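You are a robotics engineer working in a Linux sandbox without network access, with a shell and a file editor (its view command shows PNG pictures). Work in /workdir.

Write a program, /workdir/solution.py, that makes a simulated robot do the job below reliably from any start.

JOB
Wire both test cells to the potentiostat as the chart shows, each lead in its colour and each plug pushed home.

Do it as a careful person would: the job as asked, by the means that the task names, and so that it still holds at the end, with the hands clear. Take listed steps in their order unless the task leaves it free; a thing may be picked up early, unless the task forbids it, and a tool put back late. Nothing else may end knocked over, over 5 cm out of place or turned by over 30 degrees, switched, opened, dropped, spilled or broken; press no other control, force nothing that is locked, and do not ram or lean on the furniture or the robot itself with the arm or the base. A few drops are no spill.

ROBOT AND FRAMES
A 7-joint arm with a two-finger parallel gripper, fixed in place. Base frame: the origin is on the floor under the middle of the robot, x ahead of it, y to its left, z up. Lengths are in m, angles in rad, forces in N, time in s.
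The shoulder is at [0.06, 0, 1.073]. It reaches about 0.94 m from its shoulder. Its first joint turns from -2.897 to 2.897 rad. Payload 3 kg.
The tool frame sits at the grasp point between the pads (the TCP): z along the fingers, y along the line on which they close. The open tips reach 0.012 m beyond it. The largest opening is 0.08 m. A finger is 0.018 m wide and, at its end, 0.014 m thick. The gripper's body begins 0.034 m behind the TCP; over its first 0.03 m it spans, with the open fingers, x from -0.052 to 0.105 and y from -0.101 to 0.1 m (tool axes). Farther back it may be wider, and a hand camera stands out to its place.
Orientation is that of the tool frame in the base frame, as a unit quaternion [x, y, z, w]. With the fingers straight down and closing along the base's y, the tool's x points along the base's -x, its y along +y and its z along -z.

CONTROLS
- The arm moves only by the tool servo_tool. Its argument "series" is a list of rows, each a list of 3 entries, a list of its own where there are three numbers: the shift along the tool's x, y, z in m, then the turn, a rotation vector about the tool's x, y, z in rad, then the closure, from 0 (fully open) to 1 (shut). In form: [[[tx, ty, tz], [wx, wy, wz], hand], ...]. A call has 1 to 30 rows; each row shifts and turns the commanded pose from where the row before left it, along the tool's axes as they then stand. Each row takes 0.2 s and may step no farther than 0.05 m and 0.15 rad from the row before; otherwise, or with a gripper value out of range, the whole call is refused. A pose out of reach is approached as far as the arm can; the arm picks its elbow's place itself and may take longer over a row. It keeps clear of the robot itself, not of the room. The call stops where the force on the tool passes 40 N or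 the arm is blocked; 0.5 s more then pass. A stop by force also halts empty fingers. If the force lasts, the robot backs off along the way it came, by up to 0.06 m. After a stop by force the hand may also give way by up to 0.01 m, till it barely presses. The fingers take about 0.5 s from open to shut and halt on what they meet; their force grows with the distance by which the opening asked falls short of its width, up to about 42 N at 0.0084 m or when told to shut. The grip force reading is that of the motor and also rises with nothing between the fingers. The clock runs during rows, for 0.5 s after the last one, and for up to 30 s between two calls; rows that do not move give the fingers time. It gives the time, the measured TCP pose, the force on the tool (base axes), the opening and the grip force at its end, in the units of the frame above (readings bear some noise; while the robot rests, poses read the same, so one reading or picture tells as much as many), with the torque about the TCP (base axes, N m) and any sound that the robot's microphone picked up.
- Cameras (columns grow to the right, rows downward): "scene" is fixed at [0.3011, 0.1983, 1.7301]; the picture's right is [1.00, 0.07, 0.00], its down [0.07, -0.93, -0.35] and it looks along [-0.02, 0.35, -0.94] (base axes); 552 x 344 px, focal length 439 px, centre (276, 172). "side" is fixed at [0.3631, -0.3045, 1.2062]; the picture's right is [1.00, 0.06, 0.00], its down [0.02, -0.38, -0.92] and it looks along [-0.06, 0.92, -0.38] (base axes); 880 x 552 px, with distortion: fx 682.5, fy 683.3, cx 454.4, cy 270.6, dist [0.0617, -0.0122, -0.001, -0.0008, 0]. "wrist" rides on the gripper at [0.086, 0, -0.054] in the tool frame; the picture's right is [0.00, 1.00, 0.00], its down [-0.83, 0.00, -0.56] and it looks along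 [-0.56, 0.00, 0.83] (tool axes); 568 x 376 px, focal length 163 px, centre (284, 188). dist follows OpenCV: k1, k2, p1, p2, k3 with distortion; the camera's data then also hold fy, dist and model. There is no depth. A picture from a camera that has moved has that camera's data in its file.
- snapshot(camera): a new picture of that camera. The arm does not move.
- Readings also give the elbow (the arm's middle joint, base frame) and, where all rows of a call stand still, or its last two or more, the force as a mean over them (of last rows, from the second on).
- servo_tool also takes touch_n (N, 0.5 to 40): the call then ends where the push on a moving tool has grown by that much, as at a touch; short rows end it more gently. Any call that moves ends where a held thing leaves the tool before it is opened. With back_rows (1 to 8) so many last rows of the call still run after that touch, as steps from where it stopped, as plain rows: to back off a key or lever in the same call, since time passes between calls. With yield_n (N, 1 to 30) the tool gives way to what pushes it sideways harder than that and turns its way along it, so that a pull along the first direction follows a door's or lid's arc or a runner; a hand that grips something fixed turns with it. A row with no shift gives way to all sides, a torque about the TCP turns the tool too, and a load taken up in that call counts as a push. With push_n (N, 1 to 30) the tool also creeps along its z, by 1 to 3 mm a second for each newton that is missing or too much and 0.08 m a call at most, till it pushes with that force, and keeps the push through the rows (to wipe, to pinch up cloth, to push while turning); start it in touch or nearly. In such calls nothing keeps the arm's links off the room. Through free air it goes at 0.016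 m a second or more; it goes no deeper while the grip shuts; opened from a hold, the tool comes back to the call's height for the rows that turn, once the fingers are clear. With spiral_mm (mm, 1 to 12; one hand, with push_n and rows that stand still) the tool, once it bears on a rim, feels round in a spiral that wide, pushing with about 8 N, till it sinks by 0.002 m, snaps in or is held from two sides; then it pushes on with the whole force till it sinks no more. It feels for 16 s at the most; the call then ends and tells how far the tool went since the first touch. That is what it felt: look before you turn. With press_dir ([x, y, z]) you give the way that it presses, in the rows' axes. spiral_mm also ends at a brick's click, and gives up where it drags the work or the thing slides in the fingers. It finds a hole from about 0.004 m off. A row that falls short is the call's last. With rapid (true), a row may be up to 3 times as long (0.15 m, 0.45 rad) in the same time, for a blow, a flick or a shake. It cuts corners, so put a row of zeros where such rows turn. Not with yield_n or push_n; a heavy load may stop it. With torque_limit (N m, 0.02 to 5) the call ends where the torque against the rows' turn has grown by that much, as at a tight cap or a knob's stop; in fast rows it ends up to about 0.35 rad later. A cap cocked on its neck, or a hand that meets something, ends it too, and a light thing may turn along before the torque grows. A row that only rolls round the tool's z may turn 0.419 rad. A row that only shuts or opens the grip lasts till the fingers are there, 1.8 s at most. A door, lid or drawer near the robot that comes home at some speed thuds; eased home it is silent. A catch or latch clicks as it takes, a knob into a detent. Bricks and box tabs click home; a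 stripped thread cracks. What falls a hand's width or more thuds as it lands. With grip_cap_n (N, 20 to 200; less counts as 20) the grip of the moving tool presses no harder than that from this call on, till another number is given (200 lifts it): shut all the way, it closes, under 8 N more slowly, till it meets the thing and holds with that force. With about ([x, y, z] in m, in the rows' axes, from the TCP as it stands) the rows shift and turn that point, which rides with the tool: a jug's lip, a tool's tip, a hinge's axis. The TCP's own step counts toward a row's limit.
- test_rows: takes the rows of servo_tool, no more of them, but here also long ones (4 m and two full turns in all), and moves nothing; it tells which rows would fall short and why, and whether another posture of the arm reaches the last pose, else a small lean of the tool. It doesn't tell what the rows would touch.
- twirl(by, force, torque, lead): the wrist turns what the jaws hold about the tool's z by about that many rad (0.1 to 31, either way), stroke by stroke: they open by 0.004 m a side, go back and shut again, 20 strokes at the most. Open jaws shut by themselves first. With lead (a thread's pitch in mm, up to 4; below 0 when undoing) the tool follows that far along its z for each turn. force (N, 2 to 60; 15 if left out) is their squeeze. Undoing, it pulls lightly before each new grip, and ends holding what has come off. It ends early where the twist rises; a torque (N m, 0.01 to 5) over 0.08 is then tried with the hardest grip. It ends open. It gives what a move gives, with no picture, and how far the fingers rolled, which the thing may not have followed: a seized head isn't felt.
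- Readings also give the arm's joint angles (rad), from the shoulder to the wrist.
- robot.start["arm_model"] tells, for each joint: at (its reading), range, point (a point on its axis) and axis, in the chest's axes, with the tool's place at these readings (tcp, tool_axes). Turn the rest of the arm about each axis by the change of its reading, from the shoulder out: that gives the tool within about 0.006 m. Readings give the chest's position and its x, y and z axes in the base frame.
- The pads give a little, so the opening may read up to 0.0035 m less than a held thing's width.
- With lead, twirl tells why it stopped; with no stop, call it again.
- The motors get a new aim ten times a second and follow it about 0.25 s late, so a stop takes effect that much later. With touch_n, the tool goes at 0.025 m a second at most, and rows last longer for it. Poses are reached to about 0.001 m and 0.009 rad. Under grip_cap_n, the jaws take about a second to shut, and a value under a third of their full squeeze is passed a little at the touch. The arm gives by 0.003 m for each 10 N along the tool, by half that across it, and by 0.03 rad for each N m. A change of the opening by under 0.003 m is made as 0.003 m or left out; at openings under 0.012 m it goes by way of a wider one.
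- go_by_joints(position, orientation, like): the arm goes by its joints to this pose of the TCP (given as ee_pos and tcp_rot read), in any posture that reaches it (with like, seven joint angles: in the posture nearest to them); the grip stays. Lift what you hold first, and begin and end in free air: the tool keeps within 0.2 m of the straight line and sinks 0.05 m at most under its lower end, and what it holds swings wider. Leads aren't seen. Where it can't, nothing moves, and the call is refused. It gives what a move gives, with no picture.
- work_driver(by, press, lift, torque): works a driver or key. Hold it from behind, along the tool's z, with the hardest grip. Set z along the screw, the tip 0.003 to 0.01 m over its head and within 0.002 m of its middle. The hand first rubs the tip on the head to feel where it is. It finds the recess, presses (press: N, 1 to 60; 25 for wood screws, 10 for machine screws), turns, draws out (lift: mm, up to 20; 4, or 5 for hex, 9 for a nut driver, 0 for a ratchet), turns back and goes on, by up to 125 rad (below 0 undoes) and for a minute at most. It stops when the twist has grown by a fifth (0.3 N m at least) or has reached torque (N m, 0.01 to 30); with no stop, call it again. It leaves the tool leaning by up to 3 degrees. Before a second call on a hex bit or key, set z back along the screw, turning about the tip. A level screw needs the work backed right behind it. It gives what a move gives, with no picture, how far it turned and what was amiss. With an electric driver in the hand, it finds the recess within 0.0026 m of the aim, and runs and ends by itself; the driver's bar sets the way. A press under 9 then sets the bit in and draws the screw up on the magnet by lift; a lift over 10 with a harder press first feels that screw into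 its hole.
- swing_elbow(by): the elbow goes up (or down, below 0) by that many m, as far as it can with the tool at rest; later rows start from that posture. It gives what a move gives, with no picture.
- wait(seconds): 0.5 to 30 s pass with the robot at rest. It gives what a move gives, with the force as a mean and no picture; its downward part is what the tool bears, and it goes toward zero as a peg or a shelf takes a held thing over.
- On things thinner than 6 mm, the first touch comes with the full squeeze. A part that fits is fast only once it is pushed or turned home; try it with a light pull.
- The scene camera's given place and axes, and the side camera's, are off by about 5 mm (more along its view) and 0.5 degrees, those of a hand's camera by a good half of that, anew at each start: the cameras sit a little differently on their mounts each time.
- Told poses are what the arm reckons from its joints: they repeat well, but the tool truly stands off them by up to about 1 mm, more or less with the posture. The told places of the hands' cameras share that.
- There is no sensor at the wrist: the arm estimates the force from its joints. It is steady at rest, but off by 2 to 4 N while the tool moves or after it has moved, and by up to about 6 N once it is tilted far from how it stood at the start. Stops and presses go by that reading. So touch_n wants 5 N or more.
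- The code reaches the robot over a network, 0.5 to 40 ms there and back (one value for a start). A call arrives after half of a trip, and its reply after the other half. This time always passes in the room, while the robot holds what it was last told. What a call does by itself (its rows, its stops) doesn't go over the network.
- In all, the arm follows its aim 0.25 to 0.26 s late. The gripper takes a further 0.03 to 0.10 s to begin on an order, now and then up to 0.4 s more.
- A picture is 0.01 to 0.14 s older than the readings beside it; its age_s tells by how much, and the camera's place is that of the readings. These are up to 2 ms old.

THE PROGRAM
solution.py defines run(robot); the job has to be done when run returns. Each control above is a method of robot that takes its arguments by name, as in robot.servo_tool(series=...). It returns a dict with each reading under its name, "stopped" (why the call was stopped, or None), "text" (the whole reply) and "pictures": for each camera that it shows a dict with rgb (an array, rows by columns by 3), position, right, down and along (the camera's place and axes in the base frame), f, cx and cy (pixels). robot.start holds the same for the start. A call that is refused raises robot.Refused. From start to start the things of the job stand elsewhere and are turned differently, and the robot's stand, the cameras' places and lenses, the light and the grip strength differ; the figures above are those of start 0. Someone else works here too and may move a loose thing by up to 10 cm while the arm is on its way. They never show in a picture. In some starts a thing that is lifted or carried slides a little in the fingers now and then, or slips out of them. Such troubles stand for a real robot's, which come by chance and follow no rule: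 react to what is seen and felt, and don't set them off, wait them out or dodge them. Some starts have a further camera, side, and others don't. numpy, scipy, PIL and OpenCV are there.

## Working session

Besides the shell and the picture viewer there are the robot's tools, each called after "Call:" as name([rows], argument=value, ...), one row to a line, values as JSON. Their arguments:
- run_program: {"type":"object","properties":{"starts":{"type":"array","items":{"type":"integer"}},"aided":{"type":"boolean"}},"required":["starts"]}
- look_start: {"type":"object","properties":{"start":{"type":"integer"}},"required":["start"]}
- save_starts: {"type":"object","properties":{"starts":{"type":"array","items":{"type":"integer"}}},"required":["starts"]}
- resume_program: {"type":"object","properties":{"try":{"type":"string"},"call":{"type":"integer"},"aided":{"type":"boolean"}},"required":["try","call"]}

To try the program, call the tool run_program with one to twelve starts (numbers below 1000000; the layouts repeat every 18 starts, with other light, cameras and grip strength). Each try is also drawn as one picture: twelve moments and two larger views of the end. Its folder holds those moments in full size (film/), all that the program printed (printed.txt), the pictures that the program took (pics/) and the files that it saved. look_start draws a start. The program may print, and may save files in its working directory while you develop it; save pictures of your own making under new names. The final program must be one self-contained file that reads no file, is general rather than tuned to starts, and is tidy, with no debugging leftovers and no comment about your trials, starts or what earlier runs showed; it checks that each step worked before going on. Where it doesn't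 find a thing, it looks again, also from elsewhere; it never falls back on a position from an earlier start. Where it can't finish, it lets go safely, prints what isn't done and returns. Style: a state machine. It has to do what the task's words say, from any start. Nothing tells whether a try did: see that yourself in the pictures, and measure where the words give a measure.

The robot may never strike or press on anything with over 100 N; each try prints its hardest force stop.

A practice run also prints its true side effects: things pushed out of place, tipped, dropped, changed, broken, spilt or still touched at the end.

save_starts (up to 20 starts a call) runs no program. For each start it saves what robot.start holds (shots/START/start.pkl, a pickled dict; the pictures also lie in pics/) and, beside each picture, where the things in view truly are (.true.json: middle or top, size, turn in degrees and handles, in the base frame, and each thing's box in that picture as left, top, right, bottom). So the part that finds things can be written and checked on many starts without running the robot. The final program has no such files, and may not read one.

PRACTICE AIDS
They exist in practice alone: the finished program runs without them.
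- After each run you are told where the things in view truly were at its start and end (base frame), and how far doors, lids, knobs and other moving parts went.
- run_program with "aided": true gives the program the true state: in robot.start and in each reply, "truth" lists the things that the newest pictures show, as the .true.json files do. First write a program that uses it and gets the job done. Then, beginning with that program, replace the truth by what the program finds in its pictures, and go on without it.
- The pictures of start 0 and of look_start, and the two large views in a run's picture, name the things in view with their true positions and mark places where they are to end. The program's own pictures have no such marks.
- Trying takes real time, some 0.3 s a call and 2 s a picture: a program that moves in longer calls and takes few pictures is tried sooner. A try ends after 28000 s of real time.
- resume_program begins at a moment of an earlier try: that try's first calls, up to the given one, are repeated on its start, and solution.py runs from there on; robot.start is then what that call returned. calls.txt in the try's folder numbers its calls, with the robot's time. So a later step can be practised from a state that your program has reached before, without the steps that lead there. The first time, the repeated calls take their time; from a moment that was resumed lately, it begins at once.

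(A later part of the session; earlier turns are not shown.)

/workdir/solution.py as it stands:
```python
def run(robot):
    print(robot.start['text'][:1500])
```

```bash
cd /workdir; dev/final.sh; cat src/p1_instruments.py src/p2_plugs.py
```

```text
1675 lines; longest 120
undefined set()

# --------------------------------------------------------------------------- instruments

def round_blobs(view, colour):
    """Middles and areas of the filled ellipses of a colour."""
    count, labels, stats, middles = cv2.connectedComponentsWithStats(
        (view.tint[..., colour] > 0.25).astype(np.uint8))
    blobs = []
    for k in range(1, count):
        left, top, width, height, area = stats[k]
        if 6 <= area <= 2500:
            rows, cols = np.nonzero(labels[top:top + height, left:left + width] == k)
            spread = np.linalg.eigvalsh(np.cov(cols, rows, bias=True) + np.eye(2) / 12)
            if area > 0.75 * 4 * np.pi * np.sqrt(spread.prod()) and spread[1] < 12 * spread[0]:
                blobs.append((middles[k], area, colour))
    return blobs


def front_pose(params):
    """The frame of a row of sockets from its middle (x, y, z) and its yaw."""
    return Pose(np.array(params[:3], float), turn(params[3] * UP))


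def along_x(xs):
    return np.outer(xs, [1.0, 0.0, 0.0])


def find_potentiostat(view):
    """The frame and the colours of the potentiostat's six sockets, or None."""
    blobs = [blob for colour in range(3) for blob in round_blobs(view, colour)]
    triples = []
    for a, c in itertools.permutations(blobs, 2):
        span = np.linalg.norm(c[0] - a[0])
        if a[2] != c[2] and span < 9 * np.sqrt(a[1]):
            triples += [(a, b, c) for b in blobs if b[2] not in (a[2], c[2])
                        and np.linalg.norm(b[0] - (a[0] + c[0]) / 2) < 0.12 * span]
    best, least = None, 0.04
    for first, second in itertools.permutations(triples, 2):
        pixels = np.array([blob[0] for blob in first + second])
        steps = np.diff(pixels, axis=0) / np.diff(CHANNEL_X)[:, None]
        if np.linalg.norm(np.diff(steps, axis=0), axis=1).max() > 0.3 * np.linalg.norm(steps[2]):
            continue
        rays = view.rays(pixels[[0, -1]])
        if rays[:, 2].max() > -0.1:
            continue
        ends = rays / -rays[:, 2:]
        ends = view.pose.at + ends * np.ptp(CHANNEL_X) / np.linalg.norm(ends[1] - ends[0])
        guess = [*ends.mean(0), yaw_of(np.cross(UP, ends[1] - ends[0]))]
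        fit = least_squares(lambda p: (view.project(front_pose(p).out(along_x(CHANNEL_X))) - pixels).ravel(), guess)
        front = front_pose(fit.x)
        if front.into(view.pose.at)[1] > 0:
            continue
        corners = view.project(front.out(SOCKET_RADIUS * np.array([[0, 0, 0], [1, 0, 0], [0, 0, 1.0]])))
        size = np.median([blob[1] for blob in first + second]) / (np.pi * abs(np.linalg.det(corners[1:] - corners[0])))
        error = np.abs(fit.fun).max() / np.linalg.norm(pixels[1] - pixels[0])
        if 0.5 < size < 1.8 and error < least * 2:
            best, least = (front, [blob[2] for blob in first + second]), error / 2
    return best


def socket_signal(view, colour):
    return view.rgb.min(2) if colour == WHITE else np.ascontiguousarray(view.chroma[..., colour])


def find_socket(view, front, x, colour, reach):
    """The pixel of a socket's middle, looked for within reach of where it should be, or None."""
    cell = 0.0005
    half = round(1.25 * SOCKET_RADIUS / cell)
    steps = np.arange(-half - round(reach / cell), half + round(reach / cell) + 1) * cell
    grid = plane_grid(front.out(np.array([x, 0.0, 0.0])), front.axes[:, 0], -UP, steps, steps)
    radius = np.hypot(*np.mgrid[-half:half + 1, -half:half + 1]) * cell
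    disc = np.clip((SOCKET_RADIUS - radius) / 0.002 + 0.5, 0, 1).astype(np.float32)
    ring = ((radius < half * cell) & (radius > 0.005)).astype(np.float32)
    score = np.nan_to_num(cv2.matchTemplate(view.sample(socket_signal(view, colour), grid), disc,
                                            cv2.TM_CCOEFF_NORMED, mask=ring), posinf=0.0)
    row, col = np.unravel_index(score.argmax(), score.shape)
    if score[row, col] < 0.85 or not (0 < row < len(score) - 1 and 0 < col < len(score) - 1):
        return None
    fine = [(a - c) / (2 * (a - 2 * b + c)) for a, b, c in (score[row - 1:row + 2, col], score[row, col - 1:col + 2])]
    middle = grid[row + half, col + half] + cell * (fine[1] * front.axes[:, 0] - fine[0] * UP)
    rim = middle + 1.3 * SOCKET_RADIUS * np.array([UP, -UP, front.axes[:, 0], -front.axes[:, 0]])
    return view.project(middle) if view.shows(rim) else None


def find_cells(view):
    """Where the middle sockets of the two cells lie along the bench, or None."""
    cell = 0.001
    xs, zs = np.arange(-0.45, 0.45, cell), np.arange(-0.022, 0.0225, cell)
    strip = view.sample(socket_signal(view, WHITE), plane_grid(SOCKET_HEIGHT * UP, np.eye(3)[0], -UP, xs, zs))
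    down, across = np.mgrid[-15:16, -56:57] * cell
    discs = np.min([np.hypot(across - x, down) for x in CELL_X], 0) < SOCKET_RADIUS
    score = cv2.matchTemplate(strip, discs.astype(np.float32), cv2.TM_CCOEFF_NORMED).max(0)
    middles = xs[56:-56]
    sides = [score * (side * middles > CHANNEL_X[-1] + 2 * SOCKET_PITCH) for side in (-1, 1)]
    return [middles[side.argmax()] for side in sides] if min(side.max() for side in sides) > 0.55 else None


def calibrate(views, bench, mount, fronts, rows):
    """Fits the camera's mount and the three fronts to the sockets that the views show.

    fronts holds each front's (x, y, z, yaw) and rows its sockets' (x, colour).
    Gives the mount, the fronts and whether the fit is sound.
    """
    told = [bench.inverse() @ view.told for view in views]
    params = np.concatenate([mount.at, Rotation.from_matrix(mount.axes).as_rotvec(), np.ravel(fronts)])

    def place(p):
        for view, pose in zip(views, told):
            view.pose = pose @ Pose(p[:3], turn(p[3:6]))
        return [front_pose(front) for front in p[6:].reshape(-1, 4)]

    def residuals(p):
        poses = place(p)
        errors = [view.project(poses[k].out(np.array([x, 0.0, 0.0]))) - pixel for view, k, x, pixel in seen]
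        return np.concatenate([np.ravel(errors), p[:3] / 0.008, p[3:6] / 0.03])

    for reach in (0.015, 0.008, 0.004):
        poses = place(params)
        seen = [(view, k, x, find_socket(view, poses[k], x, colour, reach))
                for view in views for k, row in enumerate(rows) for x, colour in row]
        seen = [entry for entry in seen if entry[3] is not None]
        if min(sum(entry[1] == k for entry in seen) for k in range(len(rows))) < 6:
            return mount, fronts, False
        fit = least_squares(residuals, params, loss="soft_l1", f_scale=0.5, x_scale=0.001)
        params = fit.x
    place(params)
    trace("calib", None, (len(seen), np.sqrt(np.mean(fit.fun[:-6] ** 2)), params))
    return Pose(params[:3], turn(params[3:6])), params[6:].reshape(-1, 4), np.median(np.abs(fit.fun)) < 0.6


def read_chart(view):
    """The chart's wires, each as its colour and the numbers (from the left) of its two sockets, or None.

    A level line through the chart's dots crosses twelve patches of colour. The wires run below it.
    """
    xs, zs = np.arange(-0.22, 0.22, 0.001), np.arange(0.2, 0.05, -0.001)
    tint = view.sample(view.tint, plane_grid(np.array([0.0, CHART_Y, 0.0]), np.eye(3)[0], UP, xs, zs))
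    paint = np.where(tint.max(2) > 0.14, tint.argmax(2), -1)
    lines = []
    for row, line in enumerate(paint):
        patches = [(colour, list(columns)) for colour, columns in itertools.groupby(range(len(xs)), line.__getitem__)]
        patches = [(colour, columns) for colour, columns in patches if colour >= 0 and 3 <= len(columns) <= 25]
        if sorted(colour for colour, _ in patches) == sorted([RED, GREEN, BLUE] * 4):
            lines.append((sum(len(columns) for _, columns in patches), row, patches))
    if not lines:
        return None
    _, row, dots = max(lines)
    wires = []
    for colour in range(3):
        own = [k for k, dot in enumerate(dots) if dot[0] == colour]
        below = tint[row:, :, colour]
        left, middle, right = (np.median(below[:, dots[a][1][-1]:dots[b][1][0]].max(0)) for a, b in zip(own, own[1:]))
        trace("chart", None, np.round([left, middle, right], 3))
        if min(left, right) < 0.06:
            return None
        crossed = middle > 0.6 * min(left, right)
        wires += [(colour, own[a], own[b]) for a, b in (((0, 2), (1, 3)) if crossed else ((0, 1), (2, 3)))]
    return wires

# --------------------------------------------------------------------------------- plugs

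def plug_pose(params):
    """A plug's frame from the middle of its body (x, y, z), yaw, pitch and roll. The pin points along +y."""
    x, y, z, yaw, pitch, roll = params
    return Pose(np.array([x, y, z]), turn(yaw * UP) @ turn([pitch, 0, 0]) @ turn([0, roll, 0]))


def plug_corners():
    """The corners of a plug's eight-sided body, drawn in as far as its colour fades at the edges."""
    fade = 0.0003
    angles = (np.arange(8) + 0.5) * np.pi / 4
    ring = (PLUG_WIDTH / 2 - fade) / np.cos(np.pi / 8) * np.c_[np.cos(angles), np.zeros(8), np.sin(angles)]
    return np.concatenate([ring + [0, end * (BODY_LENGTH / 2 - fade), 0] for end in (-1, 1)])


def outline_edges(view, pose, colour, reach):
    """Seeks the edge of the colour across the outline of a plug's body.

    Gives the outline's points (plug frame) at which there is one, the outward normals,
    the edge's pixels, and how many points were tried.
    """
    corners = plug_corners()
    pixels = view.project(pose.out(corners))
    hull = cv2.convexHull(pixels.astype(np.float32), returnPoints=False).ravel()
    points, normals = [], []
    for a, b in zip(hull, np.roll(hull, -1)):
        side = pixels[b] - pixels[a]
        count = int(np.clip(np.linalg.norm(side), 1, 25))
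        points += [corners[a] + (corners[b] - corners[a]) * (k + 0.5) / count for k in range(count)]
        normals += [unit(np.array([side[1], -side[0]]))] * count
    points, normals = np.array(points), np.array(normals)
    starts = view.project(pose.out(points))
    fine = 0.25
    offsets = np.arange(-reach - 3, reach + 3 + fine, fine)
    across = starts[:, None] + offsets[None, :, None] * normals[:, None]
    chroma = sample(np.maximum(view.chroma[..., colour], 0), across)
    tint = sample(view.tint, across)
    span = round(2 / fine)
    within, beyond = tint[:, :-2 * span, colour], tint[:, 2 * span:].max(2)
    drop = chroma[:, :-2 * span] - chroma[:, 2 * span:]
    edge_like = (within > 0.14) & (beyond < np.minimum(0.45 * within, 0.22)) & (drop > 8)
    fall = chroma[:, span - 3:-span - 3] - chroma[:, span + 3:-span + 3]
    index, peak = np.arange(len(points)), (fall * edge_like).argmax(1)
    window = chroma[index[:, None], peak[:, None] + np.arange(2 * span + 1)]
    filled = np.clip((window - window[:, -1:]) / np.maximum(drop[index, peak], 1)[:, None], 0, 1).sum(1) - 0.5
    found = offsets[peak] + filled * fine
    sound = edge_like[index, peak] & (np.abs(found) < reach)
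    return points[sound], normals[sound], (starts + found[:, None] * normals)[sound], len(points)


def fit_plug(views, colour, params, looseness, reaches=(4, 2, 1.5)):
    """Fits a plug's pose to its outline in the views.

    looseness says how far each parameter may be off. Gives the parameters and the share
    of the outline that agrees with them.
    """
    guess, params, share = np.array(params, float), np.array(params, float), 0.0
    for reach in reaches:
        edges = [(view, *outline_edges(view, plug_pose(params), colour, reach)) for view in views]

        def errors(p):
            pose = plug_pose(p)
            return np.concatenate([((view.project(pose.out(points)) - pixels) * normals).sum(1)
                                   for view, points, normals, pixels, _ in edges])

        fit = least_squares(lambda p: np.concatenate([errors(p), (p - guess) / looseness]), params,
                            loss="soft_l1", f_scale=0.4, x_scale=looseness, max_nfev=12)
        params = fit.x
        share = np.sum(np.abs(errors(params)) < 0.7) / sum(edge[4] for edge in edges)
    return params, share


def fit_held_plug(view, colour):
    """How the plug in the fingers is off its expected pose, which is the origin of the view's frame."""
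    # Its pale faces count as coloured, and other colours behind it count as background.
    view.tint = np.minimum(view.tint, 0.3) * np.eye(3, dtype=np.float32)[colour]
    looseness = np.array([0.0006, 0.004, 0.003, 0.015, 0.15, 0.03])
    fits = [fit_plug([view], colour, [0, along, 0, 0, pitch, 0], looseness, (5, 2, 1.5))
            for along in (0, -0.005, 0.005) for pitch in (0, 0.2, -0.2)]
    return max(fits, key=lambda fit: fit[1] - 5 * abs(fit[0][1]) - 0.2 * abs(fit[0][4]))
```

```bash
cd /workdir; cat src/p3_survey.py
```

```text
# -------------------------------------------------------------------------------- survey

CELL = 0.002
GRID_X = np.arange(-0.46, 0.52, CELL)
GRID_Y = np.arange(-0.38, 0.14, CELL)
GRID_Z = np.arange(0.002, 0.075, CELL)
GRID_CORNER = np.array([GRID_X[0], GRID_Y[0]])
BENCH_EDGE = -0.31      # cords may hang over it
CORD_STEP = 0.005


def lookup(grid, points):
    """The values of a map of the bench under the points."""
    index = np.rint((points[..., :2] - GRID_CORNER) / CELL).astype(int)
    return grid[np.clip(index[..., 1], 0, len(GRID_Y) - 1), np.clip(index[..., 0], 0, len(GRID_X) - 1)]


def map_points():
    return np.stack(np.meshgrid(GRID_X, GRID_Y), -1)


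class Hull:
    """The space before the instruments that every view shows as coloured."""

    def __init__(self):
        shape = (len(GRID_Z), np.sum(GRID_Y < -0.003), len(GRID_X))
        self.views = []
        self.seen = np.zeros(shape, np.uint8)
        self.empty = np.zeros(shape, bool)
        self.votes = np.zeros((*shape, 3), np.uint8)

    def add(self, view):
        self.views.append(view)
        paint = np.clip(np.minimum(view.tint / 0.24, view.chroma / 16), 0, 1)
        if view.pose.at[2] < 0.18:
            paint = cv2.dilate(paint, cv2.getStructuringElement(cv2.MORPH_CROSS, (3, 3)))
        layers = np.dstack([paint, view.free])
        lens = np.array([[view.focal[0], 0, view.centre[0]], [0, view.focal[1], view.centre[1]], [0, 0, 1]])
        floor = map_points()[:self.seen.shape[1]] - view.pose.at[:2]
        near = np.linalg.norm(floor, axis=-1) < 2 * view.pose.at[2]
        depth = floor @ view.pose.axes[:2, 2]
        for level, z in enumerate(GRID_Z):
            plane = np.c_[np.eye(3)[:, :2] * CELL, np.array([*GRID_CORNER, z]) - view.pose.at]
            cut = cv2.warpPerspective(layers, lens @ view.pose.axes.T @ plane, near.shape[::-1],
                                      flags=cv2.INTER_LINEAR | cv2.WARP_INVERSE_MAP)
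            valid = (cut[..., 3] > 0.99) & near & (depth + plane[2, 2] * view.pose.axes[2, 2] > 0.02)
            self.seen[level] += valid
            self.empty[level] |= valid & (cut[..., 0] + cut[..., 1] + cut[..., 2] < 0.4)
            self.votes[level] += valid[..., None] & (cut[..., :3] > 0.4)

    def thickness(self):
        """How full of any colour the space round each cell is."""
        return ndimage.uniform_filter((~self.empty & (self.seen >= 2)).astype(np.float32), (5, 7, 7), mode="constant")

    def holds(self, colour, points):
        """How far the points lie in the colour (0 to 1). Those hidden by another colour count half."""
        index = np.rint((points - [*GRID_CORNER, GRID_Z[0]]) / CELL).astype(int)[:, ::-1]
        index = tuple(np.clip(index, 0, np.array(self.seen.shape) - 1).T)
        share = self.votes[..., colour][index] / np.maximum(self.seen[index], 1)
        return np.mean(~self.empty[index] * (0.5 + 0.5 * share))

    def points(self, colour):
        index = np.argwhere(self.solid(colour))
        return np.c_[GRID_X[index[:, 2]], GRID_Y[index[:, 1]], GRID_Z[index[:, 0]]]

    def solid(self, colour):
        """A mask [z, y, x] of the space that has the colour."""
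        votes = self.votes[..., colour]
        return ~self.empty & (votes >= 2) & (2 * votes > self.seen)


@dataclass(eq=False)
class Socket:
    name: str
    colour: int
    home: np.ndarray
    partner: object = None
    clicked: bool = False
    depth: float = -BODY_LENGTH / 2     # where the middle of its plug was last seen

    @property
    def inward(self):
        """The way along x in which its partner lies."""
        return np.sign(self.partner.home[0] - self.home[0])


@dataclass(eq=False)
class Plug:
    colour: int
    params: np.ndarray
    share: float
    socket: object = None
    mate: object = None
    cord: np.ndarray = None

    @property
    def pose(self):
        return plug_pose(self.params)

    @property
    def at(self):
        return self.params[:3]

    @property
    def yaw(self):
        return wrap(self.params[3])

    def on_axis(self, distance):
        return self.at + np.multiply.outer(distance, self.pose.axes[:, 1])

    def course(self):
        """Points (x, y) from the pin along the plug and as much of its cord as is known."""
        axis = self.on_axis(np.arange(BODY_LENGTH, -BODY_LENGTH / 2 - SLEEVE_LENGTH, -CORD_STEP))[:, :2]
        return axis if self.cord is None else np.r_[axis, self.cord]


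def sleeve_lead(hull, plug):
    """How much more colour there is behind a plug, where its sleeve is, than ahead, where its bare pin is."""
    steps = BODY_LENGTH / 2 + np.linspace(0.004, SLEEVE_LENGTH, 4)
    return hull.holds(plug.colour, plug.on_axis(-steps)) - hull.holds(plug.colour, plug.on_axis(steps))


def face_forward(hull, plug):
    """Turns a plug round if its sleeve shows where the pin should be."""
    if sleeve_lead(hull, plug) < -0.15:
        plug.params = plug.params * [1, 1, 1, 1, -1, -1] + [0, 0, 0, np.pi, 0, 0]


def refine_plug(views, colour, params, looseness=(0.01, 0.01, 0.006, 0.4, 0.2, 0.005)):
    """The plug that the nearest views show about params, or None."""
    corners = plug_pose(params).out(plug_corners())
    views = sorted((view for view in views if view.shows(corners)),
                   key=lambda view: np.linalg.norm(view.pose.at - params[:3]))[:4]
    return Plug(colour, *fit_plug(views, colour, params, np.array(looseness))) if views else None


def find_again(views, plug):
    """The plug as close views show it, or None if it is no longer there."""
    fresh = refine_plug(views, plug.colour, plug.params, (0.003, 0.003, 0.002, 0.1, 0.1, 0.005))
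    trace("refresh", None, fresh and (fresh.params - plug.params, round(fresh.share, 2)))
    return fresh if fresh and fresh.share >= 0.2 else None


def find_seated(hull, socket):
    """The plug that sticks in the socket, or None."""
    core = socket.home[:3] + np.mgrid[-2:3, -7:-2, -2:3].reshape(3, -1).T * CELL
    if hull.holds(socket.colour, core) < 0.6:
        return None
    looseness = (0.002, 0.01, 0.001, 0.05, 0.05, 0.1)
    fits = [refine_plug(hull.views, socket.colour, socket.home - [0, out, 0, 0, 0, 0], looseness) for out in (0, 0.006)]
    plug = max(filter(None, fits), key=lambda plug: plug.share, default=Plug(socket.colour, socket.home, 0.0))
    plug.socket = socket
    return plug


def fit_loose(hull, colour, body, earlier):
    """The plug that best explains the points of a thick part of the hull, or None.

    Two plugs side by side make a square patch, so guesses to either side and crosswise are tried too.
    """
    middle = body.mean(0)
    yaws = np.arange(-1.6, 1.6, 0.1)
    inside = [np.sum((np.abs((body - middle) @ turn(yaw * UP))[:, :2] < [0.006, 0.017]).all(1)) for yaw in yaws]
    likeliest = yaws[np.argmax(inside)]
    guesses = [old.params for old in earlier if old.colour == colour and np.linalg.norm(old.at - middle) < 0.015]
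    guesses += [np.r_[middle + turn(yaw * UP) @ [aside, ahead, 0], yaw, 0, 0]
                for yaw in (likeliest, likeliest + np.pi / 2)
                for aside, ahead in ((0, 0), (0.008, 0), (-0.008, 0), (0, 0.008), (0, -0.008))]
    best, most = None, 0.0
    for plug in filter(None, (refine_plug(hull.views, colour, guess) for guess in guesses)):
        merit = plug.share + 0.2 * abs(sleeve_lead(hull, plug))
        if plug.share > 0.25 and merit > most + 0.03:
            best, most = plug, merit
            if best.share > 0.7:
                break
    return best


def find_plugs(hull, colour, sockets, earlier):
    """The plugs of a colour: the thick parts of its space whose outline is that of a plug."""
    plugs = list(filter(None, (find_seated(hull, socket) for socket in sockets if socket.colour == colour)))
    points = hull.points(colour)
    thickness = hull.thickness()[hull.solid(colour)]
    unclaimed = thickness > 0.5
    untried = (thickness > 0.6) & (points[:, 2] < 0.034)
    for _ in range(14):
        untried &= unclaimed
        if not untried.any() or sum(plug.share > 0.7 or plug.socket is not None for plug in plugs) >= 4:
            break
        seed = middle = points[np.argmax((thickness - 5 * points[:, 2]) * untried)]
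        for _ in range(3):
            body = points[(np.linalg.norm(points - middle, axis=1) < 0.018) & unclaimed]
            middle = body.mean(0)
        untried &= np.minimum(*(np.linalg.norm(points - at, axis=1) for at in (middle, seed))) > 0.01
        plug = fit_loose(hull, colour, body, earlier)
        trace("cand", None, (colour, middle, plug and (plug.params, round(plug.share, 2))))
        if plug:
            face_forward(hull, plug)
            plugs.append(plug)
            unclaimed &= (np.abs(plug.pose.into(points)) > [0.01, 0.022, 0.014]).any(1)
    plugs.sort(key=lambda plug: (plug.socket is None, -plug.share))
    distinct = []
    for plug in plugs:
        if all(np.linalg.norm(plug.at - other.at) > 0.014 for other in distinct):
            distinct.append(plug)
    return distinct[:4]


def follow_cord(toll, plug, others):
    """Follows a plug's cord over a map of tolls. Gives the cheapest (cost, path) to each other plug."""
    step, bends = CORD_STEP, np.array([-0.45, -0.25, -0.1, 0.0, 0.1, 0.25, 0.45])
    root = BODY_LENGTH / 2 + SLEEVE_LENGTH
    at, yaw, cost = plug.on_axis(-root)[None, :2], np.array([plug.yaw + np.pi]), np.zeros(1)
    history, ends = [], {other: (np.inf, 0, 0) for other in others}
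    for count in range(1, int(1.25 * CORD_LENGTH / step)):
        parent = np.repeat(np.arange(len(at)), len(bends))
        bend = np.tile(bends, len(at))
        yaw = yaw[parent] + bend
        at = at[parent] + step * np.c_[-np.sin(yaw), np.cos(yaw)]
        cost = cost[parent] + 4 * bend ** 2 + lookup(toll, at)
        order = np.argsort(cost)
        keys = np.rint(at[order] / 0.0015) @ [1e5, 1e2] + np.rint(yaw[order] / 0.13) % 48
        keep = order[np.sort(np.unique(keys, return_index=True)[1])[:1200]]
        at, yaw, cost = at[keep], yaw[keep], cost[keep]
        history.append((at, parent[keep]))
        for other in others:
            total = (cost + np.sum((at - other.on_axis(-root)[:2]) ** 2, 1) / 0.003 ** 2
                     + 4 * wrap(yaw - other.yaw) ** 2 + ((count * step - CORD_LENGTH) / 0.012) ** 2)
            ends[other] = min(ends[other], (total.min(), count, total.argmin()))
    found = {}
    for other, (total, count, index) in ends.items():
        path = []
        for at, parent in history[:count][::-1]:
            path.append(at[index])
            index = parent[index]
        found[other] = (total, np.array([plug.on_axis(-root)[:2], *path[::-1]]))
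    return found


def pair_plugs(plugs, hull):
    """Sets the mate and cord of those of the plugs, all of one colour, that a cord joins.

    Once all four are found they are paired even where the cord was lost from sight. A finished wire
    that is seen whole is doubted only if the other pairing explains the cords far better.
    """
    own = hull.solid(plugs[0].colour).any(0)
    toll = np.minimum(ndimage.distance_transform_edt(~own) ** 2 / 3, 3)
    unknown = (hull.seen[1] < 2) | (~hull.empty & (hull.seen >= 2)).any(0) | (GRID_Y[:len(own), None] < BENCH_EDGE)
    toll = np.where(unknown, np.minimum(toll, 0.5), toll) + 0.3 * (1 - ndimage.gaussian_filter(own.astype(float), 1))
    toll = np.pad(toll, ((0, len(GRID_Y) - len(toll)), (0, 0)), constant_values=3)
    links = {}
    for k, plug in enumerate(plugs[:-1]):
        links.update({(plug, other): link for other, link in follow_cord(toll, plug, plugs[k + 1:]).items()})
    pixels = map_points()[:len(own)][own]
    options = []
    for pairs in itertools.combinations(links, len(plugs) // 2):
        if len(set(sum(pairs, ()))) == 2 * len(pairs):
            paths = np.concatenate([links[pair][1] for pair in pairs])
            missed = np.sum(cKDTree(paths).query(pixels)[0] > 0.007)
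            costs = [min(links[a, b][0], 400 + 2000 * np.linalg.norm(a.at - b.at)) for a, b in pairs]
            finished = sum(a.socket is not None and a.socket.partner is b.socket and links[a, b][0] < 60
                           for a, b in pairs)
            options.append((sum(costs) + 0.15 * missed - 500 * finished, pairs))
    options.sort(key=lambda option: option[0])
    trace("pairs", None, (plugs[0].colour, [(round(float(c), 1), [round(float(links[p][0]), 1) for p in ps], [len(links[p][1]) for p in ps]) for c, ps in options]))
    for first, second in options[0][1]:
        cost, path = links[first, second]
        if cost < 400:
            first.cord, second.cord = path, path[::-1]
        if cost < 400 or len(plugs) == 4:
            first.mate, second.mate = second, first


def furniture_map(cell_fronts):
    """The heights of the instruments, and of what stands round the bench, with a little room to spare."""
    x, y = np.moveaxis(map_points(), -1, 0)
    heights = np.where((np.abs(x) < 0.147) & (y > -0.003), 0.087, 0.0)
    for front in cell_fronts:
        across, deep = x - front.at[0], y - front.at[1]
        heights[(np.abs(across) < 0.067) & (deep > -0.003)] = 0.082
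        heights[np.hypot(across, deep - 0.058) < 0.037] = 0.092
        heights[np.hypot(across, deep - 0.058) < 0.033] = 0.2
    heights[(x < -0.42) & (y < -0.22)] = 0.5
    return heights
```

```bash
cd /workdir; cat src/p4_plan.py
```

```text
# ------------------------------------------------------------------------------ planning

SHOULDER = np.array([0.06, 0.0, 1.073])
LET_GO_OPENING = 0.026
SHIFT_COST, TUG_COST = 5, 4
LOW, HIGH = 0.0015, 0.0045      # the fingertips' heights over the bench; HIGH passes over a cord
OPENINGS = ((0.03, 0), (0.023, 0), (0.034, 0.2), (0.034, -0.2), (0.04, 0.4), (0.04, -0.4))     # each with a twist


def box_points(box, spacing):
    """Points all over the faces of a box."""
    ticks = [np.linspace(a, b, int(np.ceil(abs(b - a) / spacing)) + 1) for a, b in box.T]
    points = np.stack(np.meshgrid(*ticks), -1).reshape(-1, 3)
    return points[np.isclose(points[:, None], box).any((1, 2))]


@functools.cache
def hand_points(opening):
    """Points on the hand. Those off the fingers, which are known less well, are set a little nearer the tips."""
    fingers = [box_points(box, 0.003) for part in (FINGERTIP, FINGER_ROOT) for box in both_fingers(part, opening)]
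    body = [box_points(box, 0.006) for box in (PALM, CONNECTOR, CAMERA)] + [box_points(WRIST, 0.012)]
    return np.concatenate([*fingers, np.concatenate(body) + [0, 0, 0.002]])


@functools.cache
def footprint(opening):
    """Points under and between the fingertips."""
    x, y, z = FINGERTIP[1] + [0.002, opening / 2 + 0.002, 0]
    return box_points(np.array([[-x, -y, z], [x, y, z]]), CELL)


def height_map(points):
    heights = np.zeros((len(GRID_Y), len(GRID_X)))
    index = np.rint((points[:, :2] - GRID_CORNER) / CELL).astype(int)
    inside = ((index >= 0) & (index < heights.shape[::-1])).all(1)
    np.maximum.at(heights, tuple(index[inside].T[::-1]), points[inside, 2])
    return heights


def widen(heights, cells):
    return cv2.dilate(heights, cv2.getStructuringElement(cv2.MORPH_ELLIPSE, (2 * cells + 1,) * 2))


def plug_points(params, seated=False):
    """Points on the upper half of a plug. A seated one also holds the first stretch of its cord stiffly."""
    half, tail = PLUG_WIDTH / 2, BODY_LENGTH / 2 + SLEEVE_LENGTH + 0.015 * seated
    body = np.array([[-half, -BODY_LENGTH / 2, 0], [half, BODY_LENGTH / 2, half]])
    spine = np.array([[-0.002, -tail, 0], [0.002, BODY_LENGTH / 2 + PIN_LENGTH, 0.003]])
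    return plug_pose([*params[:5], 0]).out(np.concatenate([box_points(body, 0.0015), box_points(spine, 0.0015)]))


def clearance(params, socket):
    """The room to spare round a loose plug outside the loop of cord that will hang from a socket."""
    body = plug_pose(params).out(np.outer([-0.015, 0, 0.01], heading(0)))[:, :2]
    half = (socket.partner.home[0] - socket.home[0]) / 2
    middle = np.array([socket.home[0] + half, -BODY_LENGTH])
    radii = np.array([half, np.sqrt(2 * ((CORD_LENGTH + 2 * SLEEVE_LENGTH) / np.pi) ** 2 - half ** 2)])
    angles = np.linspace(np.pi, 2 * np.pi, 60)
    loop = middle + radii * np.c_[np.cos(angles), np.sin(angles)]
    apart = np.linalg.norm(loop[:, None] - body, axis=2).min(1)
    if np.linalg.norm((body[1] - middle) / radii) < 1:
        return -apart.min() - 0.016
    return (apart - np.interp(loop[:, 1], [-0.1, -0.06], [0.016, 0.032])).min()


def depths(heights, points):
    """How deep each point reaches under a map of heights."""
    return np.maximum(lookup(heights, points) - points[:, 2], 0)


def course_tree(plugs):
    """A search tree of the points along the plugs and their cords."""
    return cKDTree(np.concatenate([np.empty((0, 2)), *(plug.course() for plug in plugs)]))


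def shoving(things, points, shifts):
    """How far, in all, the points push the things that they run into as they move by their shifts."""
    touching = things.query(points + np.linspace(0, 1, 20)[:, None, None] * shifts)[0] < 0.005
    return np.sum(np.maximum.accumulate(touching & ~touching[0]).mean(0) * np.linalg.norm(shifts, axis=-1))


@dataclass(frozen=True)
class Hold:
    """How the hand takes a plug, seen from the plug."""
    lean: float = 0.25      # the fingers' tilt towards the pin
    along: float = -0.003   # the grasp point's shift towards the pin
    raised: float = LOW     # the fingertips' height over the plug's underside
    opening: float = 0.03
    twist: float = 0.0      # the hand's yaw, which the plug takes on as the fingers shut
    slide: float = 0.0      # the fingers land this far towards the pin and sweep cords off as they slide back
    roll: float = 0.0
    flipped: bool = False   # the camera is on the pin's side

    def hang(self, axes):
        """How far the fingertips reach below the TCP of a tool with these axes."""
        return (FINGERTIP[1] + [0, self.opening / 2, 0]) @ np.abs(axes[2])

    def tool(self, params, slide=0.0):
        """The tool's pose at a plug."""
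        up = self.hang(tool_axes(0, self.lean, self.roll))
        plug = plug_pose([*params[:3], params[3] + self.twist, *params[4:]])
        return plug @ tool_pose(0, self.along + slide, up + self.raised - PLUG_WIDTH / 2,
                                np.pi * self.flipped, self.lean, self.roll)

    def off_bench(self, tool):
        """The tool's pose, raised if need be so that the fingertips stay off the bench."""
        return shifted(tool, z=max(0.0, min(self.raised, LOW) + self.hang(tool.axes) - tool.at[2]))

    def fingertips(self, params):
        """Where the two fingertips land."""
        return self.tool(params, self.slide).out(np.outer([-0.5, 0.5], [0, self.opening, 0]))

    def shut(self):
        return replace(self, twist=0.0)

    @property
    def cost(self):
        squeezed_out = self.twist ** 2 * np.clip(-0.005 - self.along, 0, 0.006)
        return (3 * abs(self.lean - 0.27) + 100 * abs(self.along + 0.003) + 250 * (self.raised - LOW)
                + 0.5 * (self.opening < 0.025) + 4 * abs(self.twist) + (1 + 30 * abs(self.slide)) * (self.slide != 0)
                + 8 * abs(self.roll) + 3 * self.flipped + 3000 * squeezed_out)


class Surroundings:
    """What is in the hand's way, apart from the one plug that it is to move."""

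    def __init__(self, furniture, plugs, hull, plug, shoulder, mishaps):
        others = [plug_points(other.socket.home, True) if other.socket and other.socket.clicked
                  else plug_points(other.params, other.socket is not None) for other in plugs if other is not plug]
        rigid = np.maximum(furniture, height_map(np.concatenate(others)) if others else 0)
        self.rigid = widen(rigid, 1)
        self.near_rigid = [widen(rigid, cells) for cells in (2, 3, 5)]
        self.shoulder, self.mishaps = shoulder, mishaps
        foreign = np.concatenate([hull.points(colour) for colour in range(3) if colour != plug.colour])
        alike = hull.points(plug.colour)
        x, y, z = plug.pose.into(alike).T
        own = (np.abs(y) < BODY_LENGTH / 2 + 0.006) & (np.hypot(x, z / 1.5) < PLUG_WIDTH / 2 + 0.005)
        own |= (y < 0) & (y > -0.09) & (np.hypot(x, z / 1.5) < 0.008)
        self.cords = height_map(np.concatenate([foreign, alike[~own]]) - 0.003 * UP)
        if plug.cord is not None:
            own |= cKDTree(plug.cord[:len(plug.cord) // 2]).query(alike[:, :2])[0] < 0.008
        self.cords_left = height_map(np.concatenate([foreign, alike[~own]]) - 0.003 * UP)
        leads = [other for other in plugs if plug not in (other, other.mate)]
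        self.lying = course_tree(other for other in leads if not other.socket)
        self.hanging = course_tree(other for other in leads if other.socket)

    def strain(self, tool):
        """A cost that grows as the arm nears the end of its reach, or its wrist the end of its turn."""
        back = self.shoulder - tool.at
        along = -back @ tool.axes[:, 2]
        stretch = np.hypot(along - 0.207, np.linalg.norm(back + along * tool.axes[:, 2]) - 0.088)
        off_middle = abs(wrap(yaw_of(-tool.axes[:, 0]) - yaw_of(-back) - 0.84))
        if stretch > 0.716 or off_middle > 2.75:
            return np.inf
        return 150 * max(0, stretch - 0.695) + 10 * max(0, off_middle - 2.5)

    def cost(self, tool, opening):
        """The cost of standing there. It is infinite where the hand would hit something or cannot get."""
        hand = tool.out(hand_points(opening))
        if depths(self.rigid, hand).any():
            return np.inf
        return (self.strain(tool) + sum(0.4 * depths(heights, hand).any() for heights in self.near_rigid)
                + 30 * depths(self.cords, hand).max())

    @staticmethod
    def catch(cords, tool, opening):
        """The cost of the cords that lie under and between the fingers."""
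        return 0.2 * np.minimum(depths(cords, tool.out(footprint(opening))) / 0.005, 1).sum()

    def snagging(self, start, goal):
        """The cost of the hanging wires that the shut fingers meet between two poses of a plug."""
        across = along_x([-0.02, 0, 0.02])
        before, after = (plug_pose(params).out(across)[:, :2] for params in (start, goal))
        return 100 * shoving(self.hanging, before, after - before)

    def crowding(self, plug, goal):
        """The cost of the loose leads that a plug and its cord push aside on the way to a goal."""
        course = plug.course()
        follows = np.clip(1.2 - np.arange(len(course)) * CORD_STEP / CORD_LENGTH, 0, 1)
        return 7 * shoving(self.lying, course, np.outer(follows, goal[:2] - plug.at[:2]))

    def wariness(self, fingertips):
        """The cost of landing much as in a try that failed."""
        return sum(6 * max(0, 1 - np.linalg.norm(fingertips - failed) / 0.02) for failed in self.mishaps)

    def ways_to_take(self, params, holds):
        """The holds that can be had on a plug, each with its best slide, as (cost, hold)."""
        for hold in holds:
            tool = hold.tool(params)
            standing = self.cost(tool, hold.opening)
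            if standing == np.inf:
                continue
            caught = self.catch(self.cords, tool, hold.opening)
            ways = [(caught + hold.cost, hold)]
            for slides in (np.arange(1, 6) * side * 0.01 for side in (1, -1) if caught > 1):
                for slide in slides:
                    landing, sliding = hold.tool(params, slide), replace(hold, slide=slide)
                    if depths(self.rigid, landing.out(hand_points(hold.opening))).any() or self.strain(landing) > 3:
                        break
                    ways.append((0.1 * caught + self.catch(self.cords, landing, hold.opening) + sliding.cost, sliding))
            ways = [(cost + self.wariness(way.fingertips(params)), way) for cost, way in ways]
            cost, best = min(ways, key=lambda way: way[0])
            yield standing + cost, best


@dataclass
class Move:
    """A plug is taken to a socket, where the hand may stand rolled, or else to a place of rest.

    For a tug, a spot on the cord stands in for the plug.
    """
    cost: float
    plug: Plug
    hold: Hold
    goal: np.ndarray
    socket: Socket = None
    tug: bool = False


def plan_moves(surroundings, plug, socket):
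    """The ways to take the plug to the socket, the best first."""
    moves = []
    for lean, along in itertools.product((0.25, 0.35, 0.15, 0.45), (-0.003, -0.007, -0.011)):
        at_socket, roll = min((surroundings.cost(Hold(lean, along).tool([*socket.home[:5], roll]), 0.023)
                               + 3 * abs(roll), roll) for roll in (0.0, 0.15, -0.15, 0.3, -0.3))
        holds = [Hold(lean, along, raised, opening, twist) for raised in (LOW, HIGH) for opening, twist in OPENINGS]
        if at_socket < np.inf:
            moves += [Move(at_socket + cost, plug, hold, np.r_[socket.home[:5], roll], socket)
                      for cost, hold in surroundings.ways_to_take([*plug.params[:5], 0], holds)]
    return sorted(moves, key=lambda move: move.cost)


def plan_rest(surroundings, plug, hold, start, sliding, wires=()):
    """The best place near start to lay the plug for taking it afresh, as (cost, params).

    wires lists the wires to keep clear of, each as a socket and the most that failing to do so costs.
    """
    best = (np.inf, None)
    yaws = {0.0, round(wrap(start[3]) / 2, 1), round(wrap(start[3]), 1), round(float(np.sign(wrap(start[3]))), 1)}
    for x, y, yaw in itertools.product(np.arange(-0.1, 0.11, 0.02), np.arange(-0.2, -0.07, 0.02), yaws):
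        goal = np.array([start[0] + x, y, PLUG_WIDTH / 2, yaw, 0, 0])
        length = np.linalg.norm(goal[:2] - start[:2])
        cost = 25 * length + 1.5 * abs(yaw) + 100 * max(0, abs(goal[0] - 0.02) - 0.36) + 30 * max(0, -0.16 - y)
        cost += 10 * (sliding and length + 0.03 * abs(wrap(yaw - start[3])) < 0.025)
        if plug.mate:
            apart = np.linalg.norm(goal[:2] - plug.mate.at[:2])
            cost += 60 * max(0, 0.08 - apart, apart - 0.2) + 60 * max(0, abs(goal[1] - plug.mate.at[1]) - 0.09)
        if cost < best[0]:
            cost += sum(np.clip(300 * (0.012 - clearance(goal, socket)), 0, most) for socket, most in wires)
        if cost < best[0] and sliding:
            cost += surroundings.snagging(start, goal) + surroundings.crowding(plug, goal)
        if cost > best[0]:
            continue
        for afresh in (Hold().tool(goal), Hold(along=-0.015).tool(goal)):
            caught = surroundings.catch(surroundings.cords_left, afresh, 0.036)
            cost += 0.5 * (caught + surroundings.cost(afresh, 0.036))
        way = np.linspace([*start[:3], wrap(start[3]), 0, 0], goal, 6)[1:] if sliding else [goal]
        if cost < best[0] and all(
                surroundings.cost(hold.tool(at), LET_GO_OPENING if at is goal else PLUG_WIDTH) < np.inf
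                and not depths(surroundings.rigid, plug_points(at)).any() for at in way):
            best = (cost, goal)
    return best


def plan_shifts(surroundings, plug, wires=()):
    """The ways to draw the plug, by any part, to where it is easier to take."""
    holds = [Hold(lean, along, raised, opening, twist, roll=roll, flipped=flipped)
             for lean in (0.05, 0.25, 0.42) for along in (-0.003, -0.014, -0.026, 0.012, 0.026)
             for raised in (LOW, HIGH) for opening, twist in OPENINGS
             for roll, flipped in ((0, False), (0, True), (0.2, False), (-0.2, False))
             if not roll or raised == LOW and along == -0.003 and lean < 0.3 and opening < 0.035]
    moves = []
    for cost, hold in sorted(surroundings.ways_to_take([*plug.params[:5], 0], holds), key=lambda way: way[0])[:6]:
        start = plug.params + [0, 0, 0, hold.twist, 0, 0]
        resting, goal = plan_rest(surroundings, plug, hold.shut(), start, True, wires)
        if resting < np.inf:
            moves.append(Move(cost + resting, plug, hold, goal))
    return moves


def plan_tugs(surroundings, plug):
    """The ways to pull the plug away from the instruments by its cord."""
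    moves = []
    for k in range(4, min(30, len(plug.cord) - 2), 2) if plug.cord is not None else ():
        yaw = yaw_of(plug.cord[k - 2] - plug.cord[k + 2])
        spot = np.r_[plug.cord[k], PLUG_WIDTH / 2, yaw, 0, 0]
        away = np.r_[-unit(heading(0) + 0.7 * heading(yaw)), 0, 0, 0]
        leash = CORD_LENGTH - k * CORD_STEP - 0.02 if plug.mate.socket else np.inf
        pulls = [pull for pull in np.arange(0.03, 0.085, 0.01) if (spot + pull * away)[1] > BENCH_EDGE + 0.03
                 and np.linalg.norm((spot + pull * away)[:2] - plug.cord[-1]) < leash]
        holds = [Hold(0.05, 0.0, 0.001, opening, twist, flipped=flipped) for flipped in (False, True)
                 for opening, twist in ((0.016, 0), (0.024, 0), (0.024, 0.4), (0.024, -0.4)) if pulls]
        for hold in holds:
            tools = [hold.tool(spot + pull * away) for pull in np.linspace(0, pulls[-1], 5)]
            cost = (TUG_COST + 50 * (0.08 - pulls[-1]) + hold.cost + surroundings.wariness(hold.fingertips(spot))
                    + max(surroundings.cost(tool, hold.opening) for tool in tools)
                    + surroundings.snagging(spot, spot + pulls[-1] * away)
                    + surroundings.catch(surroundings.cords_left, tools[0], hold.opening)
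                    + 0.2 * sum(surroundings.catch(surroundings.cords_left, tool, 0.004) for tool in tools[1:]))
            if cost < np.inf:
                moves.append(Move(cost, Plug(plug.colour, spot, 0.0), hold,
                                  spot + pulls[-1] * away + [0, 0, 0, hold.twist, 0, 0], tug=True))
    return moves


def taking_cost(surroundings, plug):
    """The cost of the easiest of the usual ways to take a plug."""
    holds = [Hold(lean, along, opening=opening, twist=twist)
             for lean in (0.25, 0.35) for along in (-0.003, -0.011) for opening, twist in OPENINGS]
    return min((cost for cost, _ in surroundings.ways_to_take([*plug.params[:5], 0], holds)), default=np.inf)


def first_end_harm(plug, socket, wired):
    """How much a lead is disturbed if this end is plugged in first.

    The springy cord shoves the other end if the plug comes towards it, and drags it, perhaps under
    the finished wires, if the plug goes far from it. Ends that change sides leave a curl in the cord.
    """
    side = np.sign(plug.mate.at[0] - plug.at[0])
    apart = side * (plug.mate.at[0] - socket.home[0])
    dragged_to = [socket.home[0] + side * 0.22, -0.08, 0, 0, 0, 0]
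    curls = side * (socket.partner.home[0] - socket.home[0]) < 0
    return (200 * max(0, 0.09 - apart) + 100 * max(0, apart - 0.2) + 10 * curls
            + 15 * (apart > 0.22 and any(clearance(dragged_to, other) < 0 for other in wired)))


def distance_between(lead, wire):
    """How far a lead lies from a pair of sockets. An end that sticks in one of them brings it near."""
    return (abs(sum(plug.at[0] for plug in lead) - sum(socket.home[0] for socket in wire)) / 2
            - 0.5 * sum(plug.socket in wire for plug in lead))


def assign_wires(plugs, sockets):
    """Gives each lead the wire of its colour that lies nearest, as a list of (two plugs, two sockets)."""
    assigned = []
    for colour in range(3):
        leads = [(plug, plug.mate) for plug in plugs
                 if plug.colour == colour and plug.mate and plug.at[0] < plug.mate.at[0]]
        wires = [(socket, socket.partner) for socket in sockets
                 if socket.colour == colour and socket.home[0] < socket.partner.home[0]]
        orders = itertools.permutations(wires, len(leads))
        assigned += zip(leads, min(orders, key=lambda order: sum(map(distance_between, leads, order))))
    return assigned


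def find_tangle(plug, socket, plugs, sockets):
    """Where a lead that is not yet begun may be hooked into one that belongs to the other cell, or None."""
    if plug.cord is None or plug.mate.socket:
        return None
    for lead, wire in assign_wires(plugs, sockets):
        if plug not in lead and lead[0].cord is not None and wire[0].home[0] * socket.home[0] < 0:
            touching = cKDTree(lead[0].cord).query(plug.cord)[0] < 0.006
            if touching.any():
                return plug.cord[touching].mean(0)
    return None


def open_tasks(plugs, sockets):
    """What could be done next, as (harm, plug, socket), the least harm first.

    A lead that is begun comes first, then the one that lies nearest its sockets. A loose plug whose cord
    could not be followed has no socket: it is only to be moved a little, which may uncover its mate.
    """
    taken = {plug.socket for plug in plugs}
    wired = [socket for socket in sockets if {socket, socket.partner} <= taken]
    tasks = [(40, plug, None) for plug in plugs if not plug.mate and not plug.socket]
    for lead, wire in assign_wires(plugs, sockets):
        for plug, socket in itertools.product(lead, wire):
            if plug.socket is socket and not socket.clicked:
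                tasks.append((-20, plug, socket))
            elif socket in taken or plug.socket in wire:
                continue
            elif plug.socket or plug.mate.socket in wire:
                tasks.append((-10, plug, socket))
            elif not plug.mate.socket and socket.partner not in taken:
                tasks.append((first_end_harm(plug, socket, wired) + 40 * distance_between(lead, wire), plug, socket))
    return sorted(tasks, key=lambda task: task[0])
```

```bash
cd /workdir; dev/final.sh; md5sum solution.py; cp solution.py dev/final_038.py
```

```text
1675 lines; longest 120
undefined set()
87b388a0d863f53dd3e9b49239b78e5b  solution.py
```

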